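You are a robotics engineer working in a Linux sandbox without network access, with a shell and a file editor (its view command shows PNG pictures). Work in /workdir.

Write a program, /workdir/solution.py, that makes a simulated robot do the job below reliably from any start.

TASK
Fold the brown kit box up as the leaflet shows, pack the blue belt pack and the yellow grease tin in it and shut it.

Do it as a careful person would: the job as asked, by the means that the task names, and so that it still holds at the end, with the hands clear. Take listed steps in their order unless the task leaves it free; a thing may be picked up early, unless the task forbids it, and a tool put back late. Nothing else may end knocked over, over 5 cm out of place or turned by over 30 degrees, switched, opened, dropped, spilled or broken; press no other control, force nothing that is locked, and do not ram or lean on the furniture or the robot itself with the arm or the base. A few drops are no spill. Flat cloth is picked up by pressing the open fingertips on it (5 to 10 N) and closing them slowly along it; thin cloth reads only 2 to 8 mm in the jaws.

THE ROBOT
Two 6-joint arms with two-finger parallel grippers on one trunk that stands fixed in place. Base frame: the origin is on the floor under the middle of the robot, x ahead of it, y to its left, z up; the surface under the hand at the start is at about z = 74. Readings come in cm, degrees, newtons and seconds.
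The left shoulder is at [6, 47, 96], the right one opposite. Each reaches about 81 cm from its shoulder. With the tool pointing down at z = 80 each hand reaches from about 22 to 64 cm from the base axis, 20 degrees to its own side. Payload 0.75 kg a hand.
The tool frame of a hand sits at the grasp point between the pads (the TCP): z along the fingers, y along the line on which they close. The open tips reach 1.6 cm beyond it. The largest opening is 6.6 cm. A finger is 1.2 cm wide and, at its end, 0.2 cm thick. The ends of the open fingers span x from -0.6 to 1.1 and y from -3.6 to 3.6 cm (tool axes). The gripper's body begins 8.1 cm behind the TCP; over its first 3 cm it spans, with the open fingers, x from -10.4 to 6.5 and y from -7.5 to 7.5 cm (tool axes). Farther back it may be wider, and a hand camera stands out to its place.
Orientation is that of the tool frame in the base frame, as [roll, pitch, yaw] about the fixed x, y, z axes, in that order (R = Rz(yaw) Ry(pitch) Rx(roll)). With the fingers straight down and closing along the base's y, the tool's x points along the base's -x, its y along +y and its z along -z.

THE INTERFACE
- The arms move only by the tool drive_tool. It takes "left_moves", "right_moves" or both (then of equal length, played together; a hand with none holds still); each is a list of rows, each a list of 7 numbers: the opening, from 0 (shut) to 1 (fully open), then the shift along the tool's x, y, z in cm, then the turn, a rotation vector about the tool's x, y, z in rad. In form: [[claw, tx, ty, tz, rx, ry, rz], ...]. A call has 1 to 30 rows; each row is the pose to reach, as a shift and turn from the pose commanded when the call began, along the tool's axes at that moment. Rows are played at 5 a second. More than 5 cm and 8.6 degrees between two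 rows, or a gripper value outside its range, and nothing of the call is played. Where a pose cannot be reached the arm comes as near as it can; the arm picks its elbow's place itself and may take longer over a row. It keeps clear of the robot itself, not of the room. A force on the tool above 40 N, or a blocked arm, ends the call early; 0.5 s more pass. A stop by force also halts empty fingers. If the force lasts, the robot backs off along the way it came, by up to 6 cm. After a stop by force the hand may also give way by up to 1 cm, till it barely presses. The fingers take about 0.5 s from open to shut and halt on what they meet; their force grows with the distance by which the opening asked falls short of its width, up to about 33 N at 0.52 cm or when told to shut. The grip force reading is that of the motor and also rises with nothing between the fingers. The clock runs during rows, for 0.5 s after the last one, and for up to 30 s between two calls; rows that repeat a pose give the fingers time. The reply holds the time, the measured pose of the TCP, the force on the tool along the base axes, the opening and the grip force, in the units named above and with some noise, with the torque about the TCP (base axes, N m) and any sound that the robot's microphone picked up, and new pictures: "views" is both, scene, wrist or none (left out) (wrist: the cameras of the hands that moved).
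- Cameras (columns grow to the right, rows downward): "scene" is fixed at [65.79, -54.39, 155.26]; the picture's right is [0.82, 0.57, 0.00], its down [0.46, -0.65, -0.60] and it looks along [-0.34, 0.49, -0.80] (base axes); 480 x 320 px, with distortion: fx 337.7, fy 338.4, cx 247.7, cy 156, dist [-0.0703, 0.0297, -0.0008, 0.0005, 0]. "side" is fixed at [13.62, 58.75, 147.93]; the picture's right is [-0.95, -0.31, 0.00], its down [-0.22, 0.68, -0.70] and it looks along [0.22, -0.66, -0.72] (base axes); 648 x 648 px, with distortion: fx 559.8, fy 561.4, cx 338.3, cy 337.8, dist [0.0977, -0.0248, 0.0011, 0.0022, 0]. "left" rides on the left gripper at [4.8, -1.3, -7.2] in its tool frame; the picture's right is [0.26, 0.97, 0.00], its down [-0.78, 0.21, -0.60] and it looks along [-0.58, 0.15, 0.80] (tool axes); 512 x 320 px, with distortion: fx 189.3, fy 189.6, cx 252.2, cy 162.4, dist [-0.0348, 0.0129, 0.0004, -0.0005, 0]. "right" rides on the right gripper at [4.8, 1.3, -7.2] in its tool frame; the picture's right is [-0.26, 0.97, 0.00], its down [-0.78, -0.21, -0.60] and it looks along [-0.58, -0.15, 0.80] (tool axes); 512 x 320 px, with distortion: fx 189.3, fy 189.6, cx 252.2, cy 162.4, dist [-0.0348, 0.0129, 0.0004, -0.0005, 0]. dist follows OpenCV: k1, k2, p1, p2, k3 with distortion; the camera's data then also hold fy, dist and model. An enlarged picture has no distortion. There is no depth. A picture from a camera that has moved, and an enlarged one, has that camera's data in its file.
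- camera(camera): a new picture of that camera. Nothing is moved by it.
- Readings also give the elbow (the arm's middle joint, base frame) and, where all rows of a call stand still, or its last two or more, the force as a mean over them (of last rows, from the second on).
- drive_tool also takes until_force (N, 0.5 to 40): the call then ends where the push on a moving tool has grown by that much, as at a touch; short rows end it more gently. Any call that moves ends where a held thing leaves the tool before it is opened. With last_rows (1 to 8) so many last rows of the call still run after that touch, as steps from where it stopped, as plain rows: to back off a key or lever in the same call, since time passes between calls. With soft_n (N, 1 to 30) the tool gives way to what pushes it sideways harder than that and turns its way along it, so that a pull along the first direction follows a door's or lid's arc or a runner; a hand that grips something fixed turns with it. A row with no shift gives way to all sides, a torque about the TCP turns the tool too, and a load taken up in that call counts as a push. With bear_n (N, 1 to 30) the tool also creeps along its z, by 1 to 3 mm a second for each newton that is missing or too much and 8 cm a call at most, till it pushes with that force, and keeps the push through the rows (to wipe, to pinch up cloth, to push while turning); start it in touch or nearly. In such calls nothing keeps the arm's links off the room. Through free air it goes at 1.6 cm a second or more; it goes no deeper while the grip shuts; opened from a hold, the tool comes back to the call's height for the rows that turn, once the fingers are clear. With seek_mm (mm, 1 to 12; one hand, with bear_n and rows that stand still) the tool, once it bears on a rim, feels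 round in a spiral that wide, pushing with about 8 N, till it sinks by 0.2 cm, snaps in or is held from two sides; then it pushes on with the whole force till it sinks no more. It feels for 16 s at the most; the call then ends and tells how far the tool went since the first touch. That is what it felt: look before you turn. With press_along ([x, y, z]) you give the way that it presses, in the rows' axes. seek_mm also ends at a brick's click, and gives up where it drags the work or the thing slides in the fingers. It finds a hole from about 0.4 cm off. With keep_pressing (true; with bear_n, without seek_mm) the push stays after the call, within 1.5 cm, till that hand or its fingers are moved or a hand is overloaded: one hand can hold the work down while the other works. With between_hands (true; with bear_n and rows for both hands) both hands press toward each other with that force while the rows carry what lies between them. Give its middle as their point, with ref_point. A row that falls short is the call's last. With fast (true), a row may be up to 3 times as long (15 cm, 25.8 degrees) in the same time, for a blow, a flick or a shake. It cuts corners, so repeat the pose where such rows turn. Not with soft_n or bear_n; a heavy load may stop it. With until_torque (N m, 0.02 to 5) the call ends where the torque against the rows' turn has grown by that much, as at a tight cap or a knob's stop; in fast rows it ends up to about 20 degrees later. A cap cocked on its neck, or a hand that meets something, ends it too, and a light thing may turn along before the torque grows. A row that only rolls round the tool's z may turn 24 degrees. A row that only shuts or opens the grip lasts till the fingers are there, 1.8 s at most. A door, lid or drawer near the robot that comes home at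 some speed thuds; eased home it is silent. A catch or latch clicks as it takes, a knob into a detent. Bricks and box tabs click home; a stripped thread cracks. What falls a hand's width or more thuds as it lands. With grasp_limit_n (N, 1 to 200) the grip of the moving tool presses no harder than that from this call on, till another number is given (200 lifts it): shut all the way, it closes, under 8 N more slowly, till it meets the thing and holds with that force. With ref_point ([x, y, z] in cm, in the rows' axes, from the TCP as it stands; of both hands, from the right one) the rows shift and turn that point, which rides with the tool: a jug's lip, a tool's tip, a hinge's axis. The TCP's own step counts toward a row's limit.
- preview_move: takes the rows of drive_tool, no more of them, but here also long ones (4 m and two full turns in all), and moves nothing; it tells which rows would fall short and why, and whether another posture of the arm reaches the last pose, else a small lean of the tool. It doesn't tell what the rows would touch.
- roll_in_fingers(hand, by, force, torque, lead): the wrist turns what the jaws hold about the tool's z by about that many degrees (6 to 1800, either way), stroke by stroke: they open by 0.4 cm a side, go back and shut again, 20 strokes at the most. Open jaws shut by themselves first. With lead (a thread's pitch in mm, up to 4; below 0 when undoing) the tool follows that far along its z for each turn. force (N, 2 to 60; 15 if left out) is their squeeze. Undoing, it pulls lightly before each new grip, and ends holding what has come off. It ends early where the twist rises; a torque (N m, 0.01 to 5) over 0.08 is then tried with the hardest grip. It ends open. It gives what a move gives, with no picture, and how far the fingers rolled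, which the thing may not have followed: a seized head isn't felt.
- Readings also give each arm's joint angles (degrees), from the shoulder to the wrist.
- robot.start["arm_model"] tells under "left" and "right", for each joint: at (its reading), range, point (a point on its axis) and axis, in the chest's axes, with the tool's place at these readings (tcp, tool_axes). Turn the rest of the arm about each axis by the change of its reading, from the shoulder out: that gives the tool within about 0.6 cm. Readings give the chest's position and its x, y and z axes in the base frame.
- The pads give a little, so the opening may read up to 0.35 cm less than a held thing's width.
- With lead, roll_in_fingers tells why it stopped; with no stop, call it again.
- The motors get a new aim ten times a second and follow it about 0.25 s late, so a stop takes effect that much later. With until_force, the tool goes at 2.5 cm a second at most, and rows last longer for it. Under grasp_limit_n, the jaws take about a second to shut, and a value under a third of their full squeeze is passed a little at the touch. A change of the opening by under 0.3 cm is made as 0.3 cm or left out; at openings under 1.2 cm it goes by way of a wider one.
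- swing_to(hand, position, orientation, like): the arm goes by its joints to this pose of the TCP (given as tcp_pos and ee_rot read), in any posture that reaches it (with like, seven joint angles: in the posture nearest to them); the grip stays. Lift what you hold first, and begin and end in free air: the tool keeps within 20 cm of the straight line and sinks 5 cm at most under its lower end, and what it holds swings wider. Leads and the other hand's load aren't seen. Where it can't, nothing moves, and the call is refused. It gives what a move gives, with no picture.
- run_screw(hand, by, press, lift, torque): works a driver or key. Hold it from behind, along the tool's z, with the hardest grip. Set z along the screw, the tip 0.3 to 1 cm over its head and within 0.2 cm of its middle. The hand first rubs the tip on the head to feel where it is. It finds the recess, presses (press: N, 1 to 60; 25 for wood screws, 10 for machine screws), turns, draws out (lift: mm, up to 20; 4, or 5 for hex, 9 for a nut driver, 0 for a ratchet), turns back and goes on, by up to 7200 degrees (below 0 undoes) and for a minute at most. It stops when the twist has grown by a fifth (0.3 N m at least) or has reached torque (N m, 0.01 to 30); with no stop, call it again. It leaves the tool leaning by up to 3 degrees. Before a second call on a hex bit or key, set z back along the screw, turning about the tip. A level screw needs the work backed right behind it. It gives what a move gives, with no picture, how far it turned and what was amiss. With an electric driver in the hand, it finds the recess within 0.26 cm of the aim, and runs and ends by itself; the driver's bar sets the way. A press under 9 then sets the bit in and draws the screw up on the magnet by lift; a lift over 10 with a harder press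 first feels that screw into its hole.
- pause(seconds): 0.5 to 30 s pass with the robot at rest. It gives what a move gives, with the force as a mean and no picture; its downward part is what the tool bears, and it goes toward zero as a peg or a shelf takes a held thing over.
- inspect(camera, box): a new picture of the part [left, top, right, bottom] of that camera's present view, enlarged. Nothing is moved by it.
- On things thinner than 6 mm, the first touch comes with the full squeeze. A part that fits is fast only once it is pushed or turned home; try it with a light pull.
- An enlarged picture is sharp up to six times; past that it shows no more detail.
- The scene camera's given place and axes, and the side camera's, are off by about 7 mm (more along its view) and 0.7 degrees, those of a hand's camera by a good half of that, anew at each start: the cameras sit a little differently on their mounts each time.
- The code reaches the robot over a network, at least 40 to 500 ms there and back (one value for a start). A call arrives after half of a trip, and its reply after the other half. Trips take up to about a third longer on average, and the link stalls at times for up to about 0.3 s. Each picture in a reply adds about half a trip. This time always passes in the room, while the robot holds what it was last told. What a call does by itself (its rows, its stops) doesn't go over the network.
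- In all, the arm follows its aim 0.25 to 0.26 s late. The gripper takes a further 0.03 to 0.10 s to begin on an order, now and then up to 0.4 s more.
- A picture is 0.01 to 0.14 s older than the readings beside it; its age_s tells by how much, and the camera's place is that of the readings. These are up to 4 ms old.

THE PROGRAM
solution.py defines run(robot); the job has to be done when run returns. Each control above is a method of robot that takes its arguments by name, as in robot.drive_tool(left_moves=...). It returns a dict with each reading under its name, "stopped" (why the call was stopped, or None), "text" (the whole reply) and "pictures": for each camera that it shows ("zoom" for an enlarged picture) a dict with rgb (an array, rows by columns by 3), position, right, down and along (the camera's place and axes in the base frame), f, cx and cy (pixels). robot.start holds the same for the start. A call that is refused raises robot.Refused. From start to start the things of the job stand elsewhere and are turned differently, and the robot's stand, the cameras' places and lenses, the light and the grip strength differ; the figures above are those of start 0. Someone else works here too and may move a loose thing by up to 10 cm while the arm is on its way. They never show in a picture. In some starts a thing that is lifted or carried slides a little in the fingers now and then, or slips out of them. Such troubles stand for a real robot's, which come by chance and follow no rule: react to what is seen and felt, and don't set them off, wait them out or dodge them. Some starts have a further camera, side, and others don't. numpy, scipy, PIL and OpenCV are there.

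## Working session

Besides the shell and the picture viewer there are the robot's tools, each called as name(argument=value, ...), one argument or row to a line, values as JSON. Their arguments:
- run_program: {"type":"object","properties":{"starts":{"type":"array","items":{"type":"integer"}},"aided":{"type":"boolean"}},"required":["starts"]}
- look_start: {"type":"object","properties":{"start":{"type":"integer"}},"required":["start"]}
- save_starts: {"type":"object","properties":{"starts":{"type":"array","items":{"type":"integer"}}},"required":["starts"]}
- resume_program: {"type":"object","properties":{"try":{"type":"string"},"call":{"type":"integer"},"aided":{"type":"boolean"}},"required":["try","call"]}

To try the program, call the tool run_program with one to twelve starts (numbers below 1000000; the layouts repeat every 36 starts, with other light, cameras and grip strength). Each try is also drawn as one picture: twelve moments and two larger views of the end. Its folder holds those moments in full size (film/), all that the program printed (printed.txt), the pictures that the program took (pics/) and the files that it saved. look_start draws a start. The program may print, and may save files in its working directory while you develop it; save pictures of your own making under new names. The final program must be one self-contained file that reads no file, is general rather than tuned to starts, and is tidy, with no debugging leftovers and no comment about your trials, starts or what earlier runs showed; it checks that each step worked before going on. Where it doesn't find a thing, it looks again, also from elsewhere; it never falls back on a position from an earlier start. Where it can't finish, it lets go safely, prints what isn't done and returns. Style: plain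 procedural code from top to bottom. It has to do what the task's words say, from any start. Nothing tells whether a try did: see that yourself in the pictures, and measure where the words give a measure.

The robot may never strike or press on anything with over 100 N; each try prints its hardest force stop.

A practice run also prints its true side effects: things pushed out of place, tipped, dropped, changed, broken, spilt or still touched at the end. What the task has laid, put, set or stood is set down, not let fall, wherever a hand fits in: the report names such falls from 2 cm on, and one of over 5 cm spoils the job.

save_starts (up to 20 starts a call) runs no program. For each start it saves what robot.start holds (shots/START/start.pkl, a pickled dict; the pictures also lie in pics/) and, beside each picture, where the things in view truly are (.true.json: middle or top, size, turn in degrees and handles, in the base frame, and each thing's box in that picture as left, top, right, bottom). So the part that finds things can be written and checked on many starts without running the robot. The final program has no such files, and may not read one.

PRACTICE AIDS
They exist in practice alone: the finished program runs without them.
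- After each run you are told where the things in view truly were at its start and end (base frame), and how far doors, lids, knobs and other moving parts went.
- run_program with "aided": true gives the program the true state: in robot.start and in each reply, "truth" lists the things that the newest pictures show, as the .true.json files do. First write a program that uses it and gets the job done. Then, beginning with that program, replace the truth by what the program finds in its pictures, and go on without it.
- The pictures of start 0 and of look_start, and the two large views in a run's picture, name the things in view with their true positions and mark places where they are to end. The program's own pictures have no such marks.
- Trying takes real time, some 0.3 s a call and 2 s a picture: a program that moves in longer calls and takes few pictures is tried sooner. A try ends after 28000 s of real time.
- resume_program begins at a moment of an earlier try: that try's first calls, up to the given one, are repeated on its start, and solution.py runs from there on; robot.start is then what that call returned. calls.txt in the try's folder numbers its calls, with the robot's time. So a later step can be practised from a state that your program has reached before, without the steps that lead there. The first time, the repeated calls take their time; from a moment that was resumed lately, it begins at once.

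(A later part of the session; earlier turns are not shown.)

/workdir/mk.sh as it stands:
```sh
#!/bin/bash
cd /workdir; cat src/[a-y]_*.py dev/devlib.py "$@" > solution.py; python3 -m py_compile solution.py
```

View /workdir/start0/pics/000_side.png

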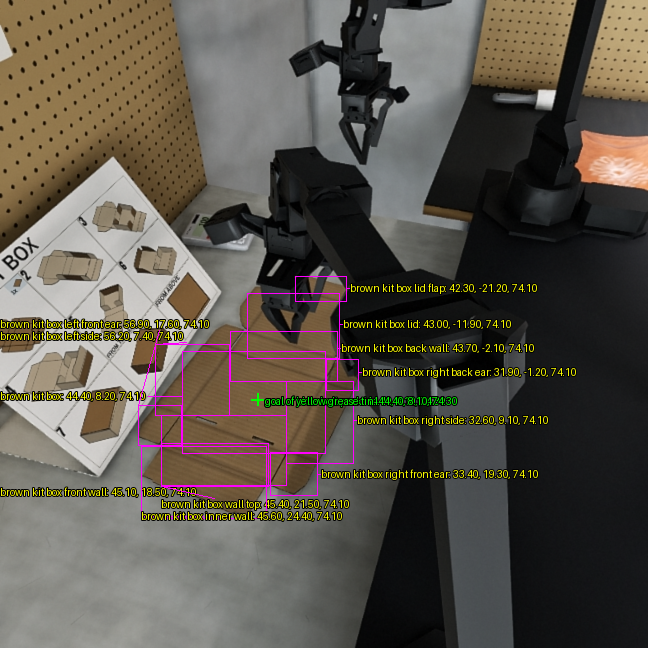

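```bash
cd /workdir && ls v dev | head -100; ls runs | tail -8; cat runs/057_start3/log.txt | tail -40 | cut -c1-200
```

```text
dev:
collect1.py
devlib.py
e1.py
e10.py
e11.py
e12.py
e13.py
e14.py
e15.py
e16.py
e17.py
e18.py
e19.py
e2.py
e20.py
e21.py
e22.py
e23.py
e24.py
e25.py
e26.py
e27.py
e3.py
e4.py
e5.py
e6.py
e7.py
e8.py
e9.py
geo.py
kin.py
lib0.py
lib1.py
lidlib.py
mont.py
off.py
ortho.py
sheet.py
summ.py
t1.py
t10.py
t11.py
t12.py
t13.py
t14.py
t15.py
t16.py
t17.py
t18.py
t19.py
t2.py
t20.py
t21.py
t22.py
t23.py
t24.py
t25.py
t3.py
t4.py
t5.py
t6.py
t7.py
t8.py
t9.py
util.py
vis.py
x1.py
x2.py
y1.py
y2.py
y3.py

v:
a.png
b.png
c.png
cal.pkl
layouts.pkl
o1.txt
o2.txt
resume.py
s14.png
s18.png
s2.png
s28.png
s3.png
s9.png
052_start3
053_start3
054_start3
055_start25
055_start3
055_start32
056_start3
057_start3
  531 LS=85 RS=80 LF=86 RF=82 LB=85 RB=82 FW=40 WT=5 IW=38 | LS=86 RS=84 LF=83 RF=83 LB=82 RB=88 FW=36 WT=23 IW=25
  531 [-7.   -7.25  5.71] [ 0.22 -0.13 -0.97] [0.7  0.71 0.07]
  531 PLAN front right 1.5 [  0.   -14.91   6.95] [-0.41  0.37 -0.83] 1 hold [0.   5.5  0.63] [ 0.14 -0.67 -0.73] cpu 2
  539      r [  0.   -14.91   6.95] off [ 0.21 -0.04 -0.2 ] w 6.0 LS=85 RS=80 LF=86 RF=82 FW=40 WT=5 IW=38
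  541      r [  0.   -13.12   7.13] off [ 0.07 -0.06  0.01] w 6.0 LS=85 RS=80 LF=86 RF=82 FW=40 WT=5 IW=39
  542      r [  0.   -10.89   8.31] off [ 0.04 -0.14 -0.15] w 6.0 LS=85 RS=80 LF=86 RF=82 FW=53 WT=5 IW=42
  544      r [ 0.   -8.45  8.78] off [ 0.01 -0.19 -0.21] w 6.0 LS=85 RS=80 LF=86 RF=84 FW=68 WT=6 IW=46
  546      r [ 0.   -6.02  8.52] off [ 0.01 -0.19 -0.34] w 6.0 LS=85 RS=80 LF=88 RF=88 FW=82 WT=8 IW=53
  547      r [ 0.   -5.36  7.54] off [ 0.04 -0.13 -0.14] w 6.0 LS=85 RS=80 LF=88 RF=88 FW=82 WT=10 IW=68
  548      r [ 0.   -4.87  6.38] off [ 0.04 -0.05 -0.15] w 6.0 LS=85 RS=80 LF=89 RF=88 FW=85 WT=12 IW=84
  550      r [ 0.   -4.49  4.85] off [0.05 0.17 0.46] w 5.7 LS=84 RS=81 LF=98 RF=94 FW=91 WT=13 IW=94
  551      r [ 0.   -4.77  3.49] off [0.11 0.49 0.69] w 4.4 LS=84 RS=82 LF=91 RF=91 FW=90 WT=17 IW=106
  553      r [ 0.   -5.38  2.65] off [0.1  0.73 1.16] w 3.2 LS=84 RS=84 LF=90 RF=90 FW=90 WT=21 IW=111
  554      r [ 0.   -5.2   1.09] off [0.09 0.63 1.66] w 3.2 LS=85 RS=85 LF=91 RF=91 FW=90 WT=27 IW=115
  556      r [ 0.   -6.3   0.99] off [0.1  0.65 1.38] w 2.1 LS=86 RS=86 LF=90 RF=90 FW=90 WT=40 IW=118
  558      r [ 0.   -6.95  0.99] off [0.1  0.2  1.08] w 1.0 LS=87 RS=87 LF=90 RF=90 FW=90 WT=53 IW=122
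  570      l [-7.   -7.25  5.71] off [-0.15  0.14  0.17] w 0.0 LS=88 RS=88 LF=90 RF=90 FW=90 WT=60 IW=119
  572      l [-7.   -7.25  5.71] off [-0.13  0.14  0.04] w 0.0 LS=88 RS=88 LF=90 RF=90 FW=90 WT=70 IW=110
  573      r [ 0.   -6.3   1.09] off [0.26 0.28 0.84] w 2.2 LS=89 RS=89 LF=90 RF=90 FW=90 WT=81 IW=98 heard: click, click
  575      l [-7.   -7.25  5.71] off [-0.14  0.12  0.01] w 0.0 LS=89 RS=89 LF=90 RF=90 FW=90 WT=81 IW=98
  577      l [-7.   -7.25  8.21] off [-0.05 -0.31  0.31] w 0.0 LS=89 RS=89 LF=90 RF=90 FW=90 WT=81 IW=98
  580      r [ 0.   -6.3   7.29] off [ 0.19 -0.14 -0.06] w 2.2 LS=89 RS=89 LF=90 RF=90 FW=90 WT=81 IW=98
  584 DONE front | true LS=89 RS=89 LF=90 RF=90 LB=85 RB=82 FW=90 WT=81 IW=98 | mine LS=90 RS=90 LF=90 RF=90 LB=82 RB=88 FW=90 WT=90 IW=90 | [ 34.32  -0.6  -21.48] ([34.5, -0.9], -21.0, 0)
  584 END LS=89 RS=89 LF=90 RF=90 LB=85 RB=82 FW=90 WT=81 IW=98 [([39.9, -28.1, 75.0], -62.0, 0), ([59.2, -22.9, 75.0], 170.0, 0)]
```

```bash
cd /workdir && ./mk.sh dev/x2.py && ls pics | head; ls runs/003*/pics | head -30
```

```text
000_left.json
000_left.png
000_right.json
000_right.png
000_scene.json
000_scene.png
000_side.json
000_side.png
001_zoom.json
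001_zoom.png
002_zoom.json
002_zoom.png
003_zoom.json
003_zoom.png
004_zoom.json
004_zoom.png
005_zoom.json
005_zoom.png
006_scene.json
006_scene.png
```

run_program(
  starts=[3,25,32,9],
  aided=true,
)

```text
start 3: the program ran to its end; ended at 2204 s after 740 calls; force stops 1, the hardest at 47 N; side effects: none; picture: runs/058_start3/film.png
truly, at the start (base frame, cm): brown kit box middle [39.1, 1.7, 74.1], turned 22.0 degrees; blue belt pack middle [39.9, -28.1, 75.0], turned -62.0 degrees; brown kit box inside top [39.0, 1.9, 74.3], turned 22.0 degrees; yellow grease tin middle [59.2, -22.9, 75.0], turned 170.0 degrees; brown kit box left back ear middle [24.3, 6.8, 74.1], turned to 0.0 degrees (shut 90.0, open 0.0); brown kit box back wall middle [35.2, 11.3, 74.1], turned to -0.0 degrees (shut 90.0, open 0.0); brown kit box left side middle [28.1, -2.7, 74.1], turned to 0.0 degrees (shut 90.0, open 0.0); brown kit box inner wall middle [45.2, -13.3, 74.1], turned to -0.0 degrees (shut 90.0, open 0.0); brown kit box left front ear middle [32.0, -12.2, 74.1], turned to -0.0 degrees (shut 90.0, open 0.0); brown kit box left lid wing middle [21.4, 16.6, 74.1], turned to 0.0 degrees (shut 90.0, open 0.0); brown kit box wall top middle [44.1, -10.6, 74.1], turned to -0.0 degrees (shut 90.0, open 0.0); brown kit box lid middle [31.5, 20.4, 74.1], turned to -0.0 degrees (shut 90.0, open 0.0); brown kit box front wall middle [43.0, -7.8, 74.1], turned to -0.0 degrees (shut 90.0, open 0.0); brown kit box right back ear middle [46.1, 15.7, 74.1], turned to 0.0 degrees (shut 90.0, open 0.0); brown kit box right side middle [50.0, 6.2, 74.1], turned to -0.0 degrees (shut 90.0, open 0.0); brown kit box right lid wing middle [41.3, 24.7, 74.1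], turned to 0.0 degrees (shut 90.0, open 0.0)
truly, at the end (base frame, cm): brown kit box middle [36.6, -3.6, 74.2], turned 56.0 degrees; blue belt pack middle [39.9, -28.1, 75.0], turned -62.0 degrees; brown kit box inside top [36.4, -3.5, 74.3], turned 56.0 degrees; yellow grease tin middle [59.2, -22.9, 75.0], turned 170.0 degrees; brown kit box right lid wing middle [25.6, 16.8, 74.2], turned to 0.6 degrees (shut 90.0, open 0.0); brown kit box left front ear middle [39.4, -13.1, 76.9], turned to 83.7 degrees (shut 90.0, open 0.0); brown kit box left side middle [31.4, -11.2, 76.8], turned to 88.2 degrees (shut 90.0, open 0.0); brown kit box right back ear middle [33.5, 7.7, 77.5], turned to 59.1 degrees (shut 90.0, open 0.0); brown kit box inner wall middle [46.4, -10.2, 78.4], turned to 92.9 degrees (shut 90.0, open 0.0); brown kit box wall top middle [47.4, -10.8, 76.0], turned to 11.2 degrees (shut 90.0, open 0.0); brown kit box left back ear middle [26.7, -4.5, 76.9], turned to 83.2 degrees (shut 90.0, open 0.0); brown kit box lid flap middle [12.1, 12.9, 74.2], turned to 0.2 degrees (shut 90.0, open 0.0); brown kit box front wall middle [45.0, -9.3, 75.0], turned to 18.7 degrees (shut 90.0, open 0.0); brown kit box lid middle [19.9, 7.7, 74.2], turned to -0.1 degrees (shut 90.0, open 0.0); brown kit box right side middle [42.2, 4.7, 76.7], turned to 71.8 degrees (shut 90.0, open 0.0); brown kit box back wall middle [28.0, 2.2, 74.2], turned to 0.0 degrees (shut 90.0, open 0.0)
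truly, parts that move: brown kit box left back ear turns from 90 (shut) to 0 (open) degrees: 0 at the start, -76.7 to 149.4 on the way, 83.2 at the end; brown kit box back wall turns from 90 (shut) to 0 (open) degrees: -0 at the start, -1.1 to 0.5 on the way, 0 at the end; brown kit box left side turns from 90 (shut) to 0 (open) degrees: 0 at the start, 0 to 160.5 on the way, 88.2 at the end; brown kit box inner wall turns from 90 (shut) to 0 (open) degrees: -0 at the start, -0.6 to 154.4 on the way, 92.9 at the end; brown kit box left front ear turns from 90 (shut) to 0 (open) degrees: -0 at the start, -76.8 to 150.8 on the way, 83.7 at the end; brown kit box left lid wing turns from 90 (shut) to 0 (open) degrees: 0 at the start, -0.7 to 0.5 on the way, 0 at the end; brown kit box wall top turns from 90 (shut) to 0 (open) degrees: -0 at the start, -0 to 24.2 on the way, 11.2 at the end; brown kit box lid turns from 90 (shut) to 0 (open) degrees: -0 at the start, -1.7 to 0.1 on the way, -0.1 at the end
Trying again, since a hand was out of reach, approached as far as the arm can: row 9 (row 9: the arm would meet the other arm; short by 0.5 cm and 0.0 degrees)
Trying again, since the box can't be made out
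Trying again, since a hand was stopped in row 15 (right hand): the force on the tool passed its limit at 47 N (the readings are from after the stop); the commanded pose is now the measured one
Stopped, since the front won't fold. Not done: locking the front wall, raising the lid's wings and flap, packing, shutting the lid.

start 25: the program ran to its end; ended at 1690 s after 591 calls; force stops 0; side effects: none; picture: runs/058_start25/film.png
truly, at the start (base frame, cm): brown kit box middle [39.1, 0.1, 74.1], turned 5.0 degrees; blue belt pack middle [40.2, -23.3, 75.0], turned -13.0 degrees; brown kit box inside top [39.1, 0.2, 74.3], turned 5.0 degrees; yellow grease tin middle [42.7, -32.7, 75.0], turned 32.0 degrees; brown kit box back wall middle [38.2, 10.3, 74.1], turned to -0.0 degrees (shut 90.0, open 0.0); brown kit box left side middle [27.4, -1.0, 74.1], turned to 0.0 degrees (shut 90.0, open 0.0); brown kit box left back ear middle [26.4, 9.2, 74.1], turned to 0.0 degrees (shut 90.0, open 0.0); brown kit box front wall middle [40.1, -10.2, 74.1], turned to -0.0 degrees (shut 90.0, open 0.0); brown kit box lid middle [37.3, 20.1, 74.1], turned to 0.0 degrees (shut 90.0, open 0.0); brown kit box right side middle [50.9, 1.2, 74.1], turned to 0.0 degrees (shut 90.0, open 0.0); brown kit box right back ear middle [49.9, 11.4, 74.1], turned to 0.0 degrees (shut 90.0, open 0.0); brown kit box left front ear middle [28.3, -11.2, 74.1], turned to -0.0 degrees (shut 90.0, open 0.0); brown kit box left lid wing middle [26.5, 19.4, 74.1], turned to 0.0 degrees (shut 90.0, open 0.0); brown kit box wall top middle [40.4, -13.2, 74.1], turned to -0.0 degrees (shut 90.0, open 0.0); brown kit box inner wall middle [40.6, -16.1, 74.1], turned to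 -0.0 degrees (shut 90.0, open 0.0); brown kit box right lid wing middle [47.9, 21.4, 74.1], turned to 0.0 degrees (shut 90.0, open 0.0)
truly, at the end (base frame, cm): brown kit box middle [33.6, 7.0, 74.1], turned 52.0 degrees; blue belt pack middle [40.1, -23.9, 75.0], turned -8.0 degrees; brown kit box inside top [33.5, 7.1, 74.3], turned 52.0 degrees; yellow grease tin middle [42.7, -32.7, 75.0], turned 32.0 degrees; brown kit box right lid wing middle [24.0, 28.0, 74.2], turned to 0.2 degrees (shut 90.0, open 0.0); brown kit box right back ear middle [32.0, 17.9, 77.7], turned to 77.6 degrees (shut 90.0, open 0.0); brown kit box right side middle [39.9, 15.1, 76.6], turned to 66.6 degrees (shut 90.0, open 0.0); brown kit box lid middle [17.7, 19.4, 74.2], turned to -0.0 degrees (shut 90.0, open 0.0); brown kit box lid flap middle [10.3, 25.1, 74.2], turned to 0.7 degrees (shut 90.0, open 0.0); brown kit box back wall middle [25.5, 13.4, 74.2], turned to 0.0 degrees (shut 90.0, open 0.0); brown kit box left back ear middle [23.5, 6.7, 77.0], turned to 81.2 degrees (shut 90.0, open 0.0); brown kit box right front ear middle [44.8, 8.0, 77.7], turned to 71.8 degrees (shut 90.0, open 0.0); brown kit box left lid wing middle [10.9, 11.1, 74.2], turned to 0.9 degrees (shut 90.0, open 0.0); brown kit box left front ear middle [35.9, -2.9, 77.0], turned to 80.0 degrees (shut 90.0, open 0.0); brown kit box left side middle [27.9, -0.4, 76.8], turned to 85.7 degrees (shut 90.0, open 0.0); brown kit box inner wall middle [45.7, -2.3, 77.5], turned to 35.8 degrees (shut 90.0, open 0.0)
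truly, parts that move: brown kit box back wall turns from 90 (shut) to 0 (open) degrees: -0 at the start, -0.8 to 0.5 on the way, 0 at the end; brown kit box left side turns from 90 (shut) to 0 (open) degrees: 0 at the start, 0 to 160.2 on the way, 85.7 at the end; brown kit box left back ear turns from 90 (shut) to 0 (open) degrees: 0 at the start, -75.4 to 149.1 on the way, 81.2 at the end; brown kit box front wall turns from 90 (shut) to 0 (open) degrees: -0 at the start, -0 to 94 on the way, 13.6 at the end; brown kit box lid turns from 90 (shut) to 0 (open) degrees: 0 at the start, -0.3 to 0.2 on the way, -0 at the end; brown kit box right side turns from 90 (shut) to 0 (open) degrees: 0 at the start, 0 to 147.7 on the way, 66.6 at the end; brown kit box right back ear turns from 90 (shut) to 0 (open) degrees: 0 at the start, -29.5 to 142.2 on the way, 77.6 at the end; brown kit box left front ear turns from 90 (shut) to 0 (open) degrees: -0 at the start, -75.5 to 152 on the way, 80 at the end
Trying again, since a hand was out of reach, approached as far as the arm can: row 3 (row 3: the arm would meet the robot's body; short by 0.9 cm and 1.0 degrees)
Trying again, since there is no room to work on the front
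Trying again, since the box can't be made out
Stopped, since the front won't fold. Not done: locking the front wall, raising the lid's wings and flap, packing, shutting the lid.

start 32: the program ran to its end; ended at 1152 s after 445 calls; force stops 1, the hardest at 42 N; side effects: none; picture: runs/058_start32/film.png
truly, at the start (base frame, cm): brown kit box middle [34.8, 1.3, 74.1], turned 15.0 degrees; blue belt pack middle [35.4, -36.8, 75.0], turned 112.0 degrees; brown kit box inside top [34.8, 1.4, 74.3], turned 15.0 degrees; yellow grease tin middle [40.2, -22.2, 75.0], turned 121.0 degrees; brown kit box left side middle [23.4, -1.7, 74.1], turned to 0.0 degrees (shut 90.0, open 0.0); brown kit box left back ear middle [20.8, 8.2, 74.1], turned to 0.0 degrees (shut 90.0, open 0.0); brown kit box back wall middle [32.2, 11.3, 74.1], turned to -0.0 degrees (shut 90.0, open 0.0); brown kit box inner wall middle [39.0, -14.4, 74.1], turned to -0.0 degrees (shut 90.0, open 0.0); brown kit box left front ear middle [26.1, -11.7, 74.1], turned to -0.0 degrees (shut 90.0, open 0.0); brown kit box front wall middle [37.5, -8.7, 74.1], turned to -0.0 degrees (shut 90.0, open 0.0); brown kit box wall top middle [38.3, -11.6, 74.1], turned to -0.0 degrees (shut 90.0, open 0.0); brown kit box right side middle [46.3, 4.3, 74.1], turned to 0.0 degrees (shut 90.0, open 0.0); brown kit box left lid wing middle [19.3, 18.3, 74.1], turned to 0.0 degrees (shut 90.0, open 0.0); brown kit box lid middle [29.7, 20.7, 74.1], turned to 0.0 degrees (shut 90.0, open 0.0); brown kit box right back ear middle [43.6, 14.2, 74.1], turned to 0.0 degrees (shut 90.0, open 0.0); brown kit box right front ear middle [48.9, -5.6, 74.1], turned to -0.0 degrees (shut 90.0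, open 0.0)
truly, at the end (base frame, cm): brown kit box middle [48.1, 6.7, 74.1], turned 64.0 degrees; blue belt pack middle [35.4, -36.8, 75.0], turned 112.0 degrees; brown kit box inside top [47.9, 6.8, 74.3], turned 64.0 degrees; yellow grease tin middle [40.2, -22.2, 75.0], turned 121.0 degrees; brown kit box right lid wing middle [33.6, 23.5, 76.2], turned to 93.1 degrees (shut 90.0, open 0.0); brown kit box lid flap middle [21.7, 19.8, 74.2], turned to 0.3 degrees (shut 90.0, open 0.0); brown kit box lid middle [30.0, 15.6, 74.2], turned to -0.0 degrees (shut 90.0, open 0.0); brown kit box right back ear middle [44.0, 15.7, 76.9], turned to 82.6 degrees (shut 90.0, open 0.0); brown kit box back wall middle [38.8, 11.3, 74.2], turned to 0.0 degrees (shut 90.0, open 0.0); brown kit box right side middle [52.1, 14.9, 76.8], turned to 88.9 degrees (shut 90.0, open 0.0); brown kit box left lid wing middle [25.1, 6.5, 75.2], turned to 31.9 degrees (shut 90.0, open 0.0); brown kit box left back ear middle [38.5, 4.5, 76.8], turned to 84.8 degrees (shut 90.0, open 0.0); brown kit box left side middle [44.0, -1.5, 76.8], turned to 90.0 degrees (shut 90.0, open 0.0)
truly, parts that move: brown kit box left side turns from 90 (shut) to 0 (open) degrees: 0 at the start, 0 to 160.4 on the way, 90 at the end; brown kit box left back ear turns from 90 (shut) to 0 (open) degrees: 0 at the start, -76.2 to 152 on the way, 84.8 at the end; brown kit box back wall turns from 90 (shut) to 0 (open) degrees: -0 at the start, -0.6 to 0.3 on the way, 0 at the end; brown kit box inner wall turns from 90 (shut) to 0 (open) degrees: -0 at the start, -0 to 109.9 on the way, 94.6 at the end; brown kit box left front ear turns from 90 (shut) to 0 (open) degrees: -0 at the start, -76.2 to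 152.8 on the way, 89.6 at the end; brown kit box front wall turns from 90 (shut) to 0 (open) degrees: -0 at the start, -0 to 90 on the way, 89.5 at the end; brown kit box wall top turns from 90 (shut) to 0 (open) degrees: -0 at the start, -0 to 97 on the way, 84.6 at the end; brown kit box right side turns from 90 (shut) to 0 (open) degrees: 0 at the start, 0 to 147.7 on the way, 88.9 at the end
Trying again, since a hand was stopped in row 19 (right hand): the force on the tool passed its limit at 42 N (the readings are from after the stop); the commanded pose is now the measured one
Trying again, since the left arm was held up on its way
Trying again, since the left arm was held up on its way
Trying again, since the left arm was held up on its way
Trying again, since the left arm was held up on its way
Trying again, since the left arm was held up on its way
Trying again, since the left arm was held up on its way
Stopped, since the wing won't fold. Not done: raising the lid's wings and flap, packing, shutting the lid.

start 9: the program ran to its end; ended at 1074 s after 376 calls; force stops 1, the hardest at 42 N; side effects: none; picture: runs/058_start9/film.png
truly, at the start (base frame, cm): brown kit box middle [35.9, 12.3, 74.1], turned 47.0 degrees; blue belt pack middle [51.9, -17.9, 75.0], turned 48.0 degrees; brown kit box inside top [35.8, 12.5, 74.3], turned 47.0 degrees; yellow grease tin middle [59.2, -9.0, 75.0], turned 153.0 degrees; brown kit box left front ear middle [35.4, -3.3, 74.1], turned to -0.0 degrees (shut 90.0, open 0.0); brown kit box left side middle [27.9, 3.7, 74.1], turned to -0.0 degrees (shut 90.0, open 0.0); brown kit box back wall middle [28.4, 19.4, 74.1], turned to -0.0 degrees (shut 90.0, open 0.0); brown kit box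 inner wall middle [47.9, 1.3, 74.1], turned to -0.0 degrees (shut 90.0, open 0.0); brown kit box wall top middle [45.7, 3.3, 74.1], turned to -0.0 degrees (shut 90.0, open 0.0); brown kit box front wall middle [43.5, 5.3, 74.1], turned to -0.0 degrees (shut 90.0, open 0.0); brown kit box right back ear middle [36.5, 28.0, 74.1], turned to 0.0 degrees (shut 90.0, open 0.0); brown kit box left back ear middle [20.4, 10.7, 74.1], turned to 0.0 degrees (shut 90.0, open 0.0); brown kit box right side middle [44.0, 21.0, 74.1], turned to -0.0 degrees (shut 90.0, open 0.0); brown kit box lid middle [21.2, 26.0, 74.1], turned to 0.0 degrees (shut 90.0, open 0.0); brown kit box right lid wing middle [28.2, 34.1, 74.1], turned to 0.0 degrees (shut 90.0, open 0.0); brown kit box left lid wing middle [13.7, 18.4, 74.1], turned to 0.0 degrees (shut 90.0, open 0.0)
truly, at the end (base frame, cm): brown kit box middle [33.2, -0.5, 74.1], turned -28.0 degrees; blue belt pack middle [51.9, -17.9, 75.0], turned 48.0 degrees; brown kit box inside top [33.2, -0.4, 74.3], turned -28.0 degrees; yellow grease tin middle [59.2, -9.0, 75.0], turned 153.0 degrees; brown kit box left lid wing middle [33.2, 22.6, 74.2], turned to 0.6 degrees (shut 90.0, open 0.0); leaflet middle [55.0, 43.7, 87.3], turned -48.0 degrees; brown kit box lid flap middle [46.9, 25.6, 74.2], turned to 0.7 degrees (shut 90.0, open 0.0); brown kit box wall top middle [28.1, -10.2, 78.7], turned to 34.6 degrees (shut 90.0, open 0.0); brown kit box lid middle [42.5, 17.3, 74.2], turned to -0.2 degrees (shut 90.0, open 0.0); brown kit box inner wall middle [29.2, -8.1, 79.9], turned to 72.7 degrees (shut 90.0, open 0.0); brown kit box right front ear middle [35.2, -9.9, 76.7], turned to 88.5 degrees (shut 90.0, open 0.0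); brown kit box left back ear middle [31.2, 9.0, 76.7], turned to 85.4 degrees (shut 90.0, open 0.0); brown kit box front wall middle [28.8, -8.8, 76.3], turned to 52.1 degrees (shut 90.0, open 0.0); brown kit box back wall middle [38.0, 8.6, 74.2], turned to 0.2 degrees (shut 90.0, open 0.0); sticky notes middle [33.0, 66.2, 74.5], turned -57.0 degrees; brown kit box left front ear middle [24.3, -4.2, 76.7], turned to 88.5 degrees (shut 90.0, open 0.0)
truly, parts that move: brown kit box left front ear turns from 90 (shut) to 0 (open) degrees: -0 at the start, -76.5 to 154.2 on the way, 88.5 at the end; brown kit box left side turns from 90 (shut) to 0 (open) degrees: -0 at the start, -0 to 160.5 on the way, 91.6 at the end; brown kit box back wall turns from 90 (shut) to 0 (open) degrees: -0 at the start, -1.1 to 1.4 on the way, 0.2 at the end; brown kit box inner wall turns from 90 (shut) to 0 (open) degrees: -0 at the start, -0 to 124 on the way, 72.7 at the end; brown kit box wall top turns from 90 (shut) to 0 (open) degrees: -0 at the start, -3.6 to 64.7 on the way, 34.6 at the end; brown kit box front wall turns from 90 (shut) to 0 (open) degrees: -0 at the start, -0.1 to 90.6 on the way, 52.1 at the end; brown kit box right back ear turns from 90 (shut) to 0 (open) degrees: 0 at the start, -77.5 to 149.7 on the way, 83.8 at the end; brown kit box left back ear turns from 90 (shut) to 0 (open) degrees: 0 at the start, -76.5 to 150.9 on the way, 85.4 at the end
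Trying again, since a hand was out of reach, approached as far as the arm can: row 4 (row 4: the arm would meet the robot's body; short by 0.7 cm and 1.0 degrees)
Trying again, since the right arm was held up on its way
Trying again, since a hand was stopped in row 16 (right hand): the force on the tool passed its limit at 42 N (the readings are from after the stop); the commanded pose is now the measured one
Trying again, since the left arm was held up on its way
Trying again, since the left arm was held up on its way
Stopped, since the front won't fold. Not done: locking the front wall, raising the lid's wings and flap, packing, shutting the lid.
```

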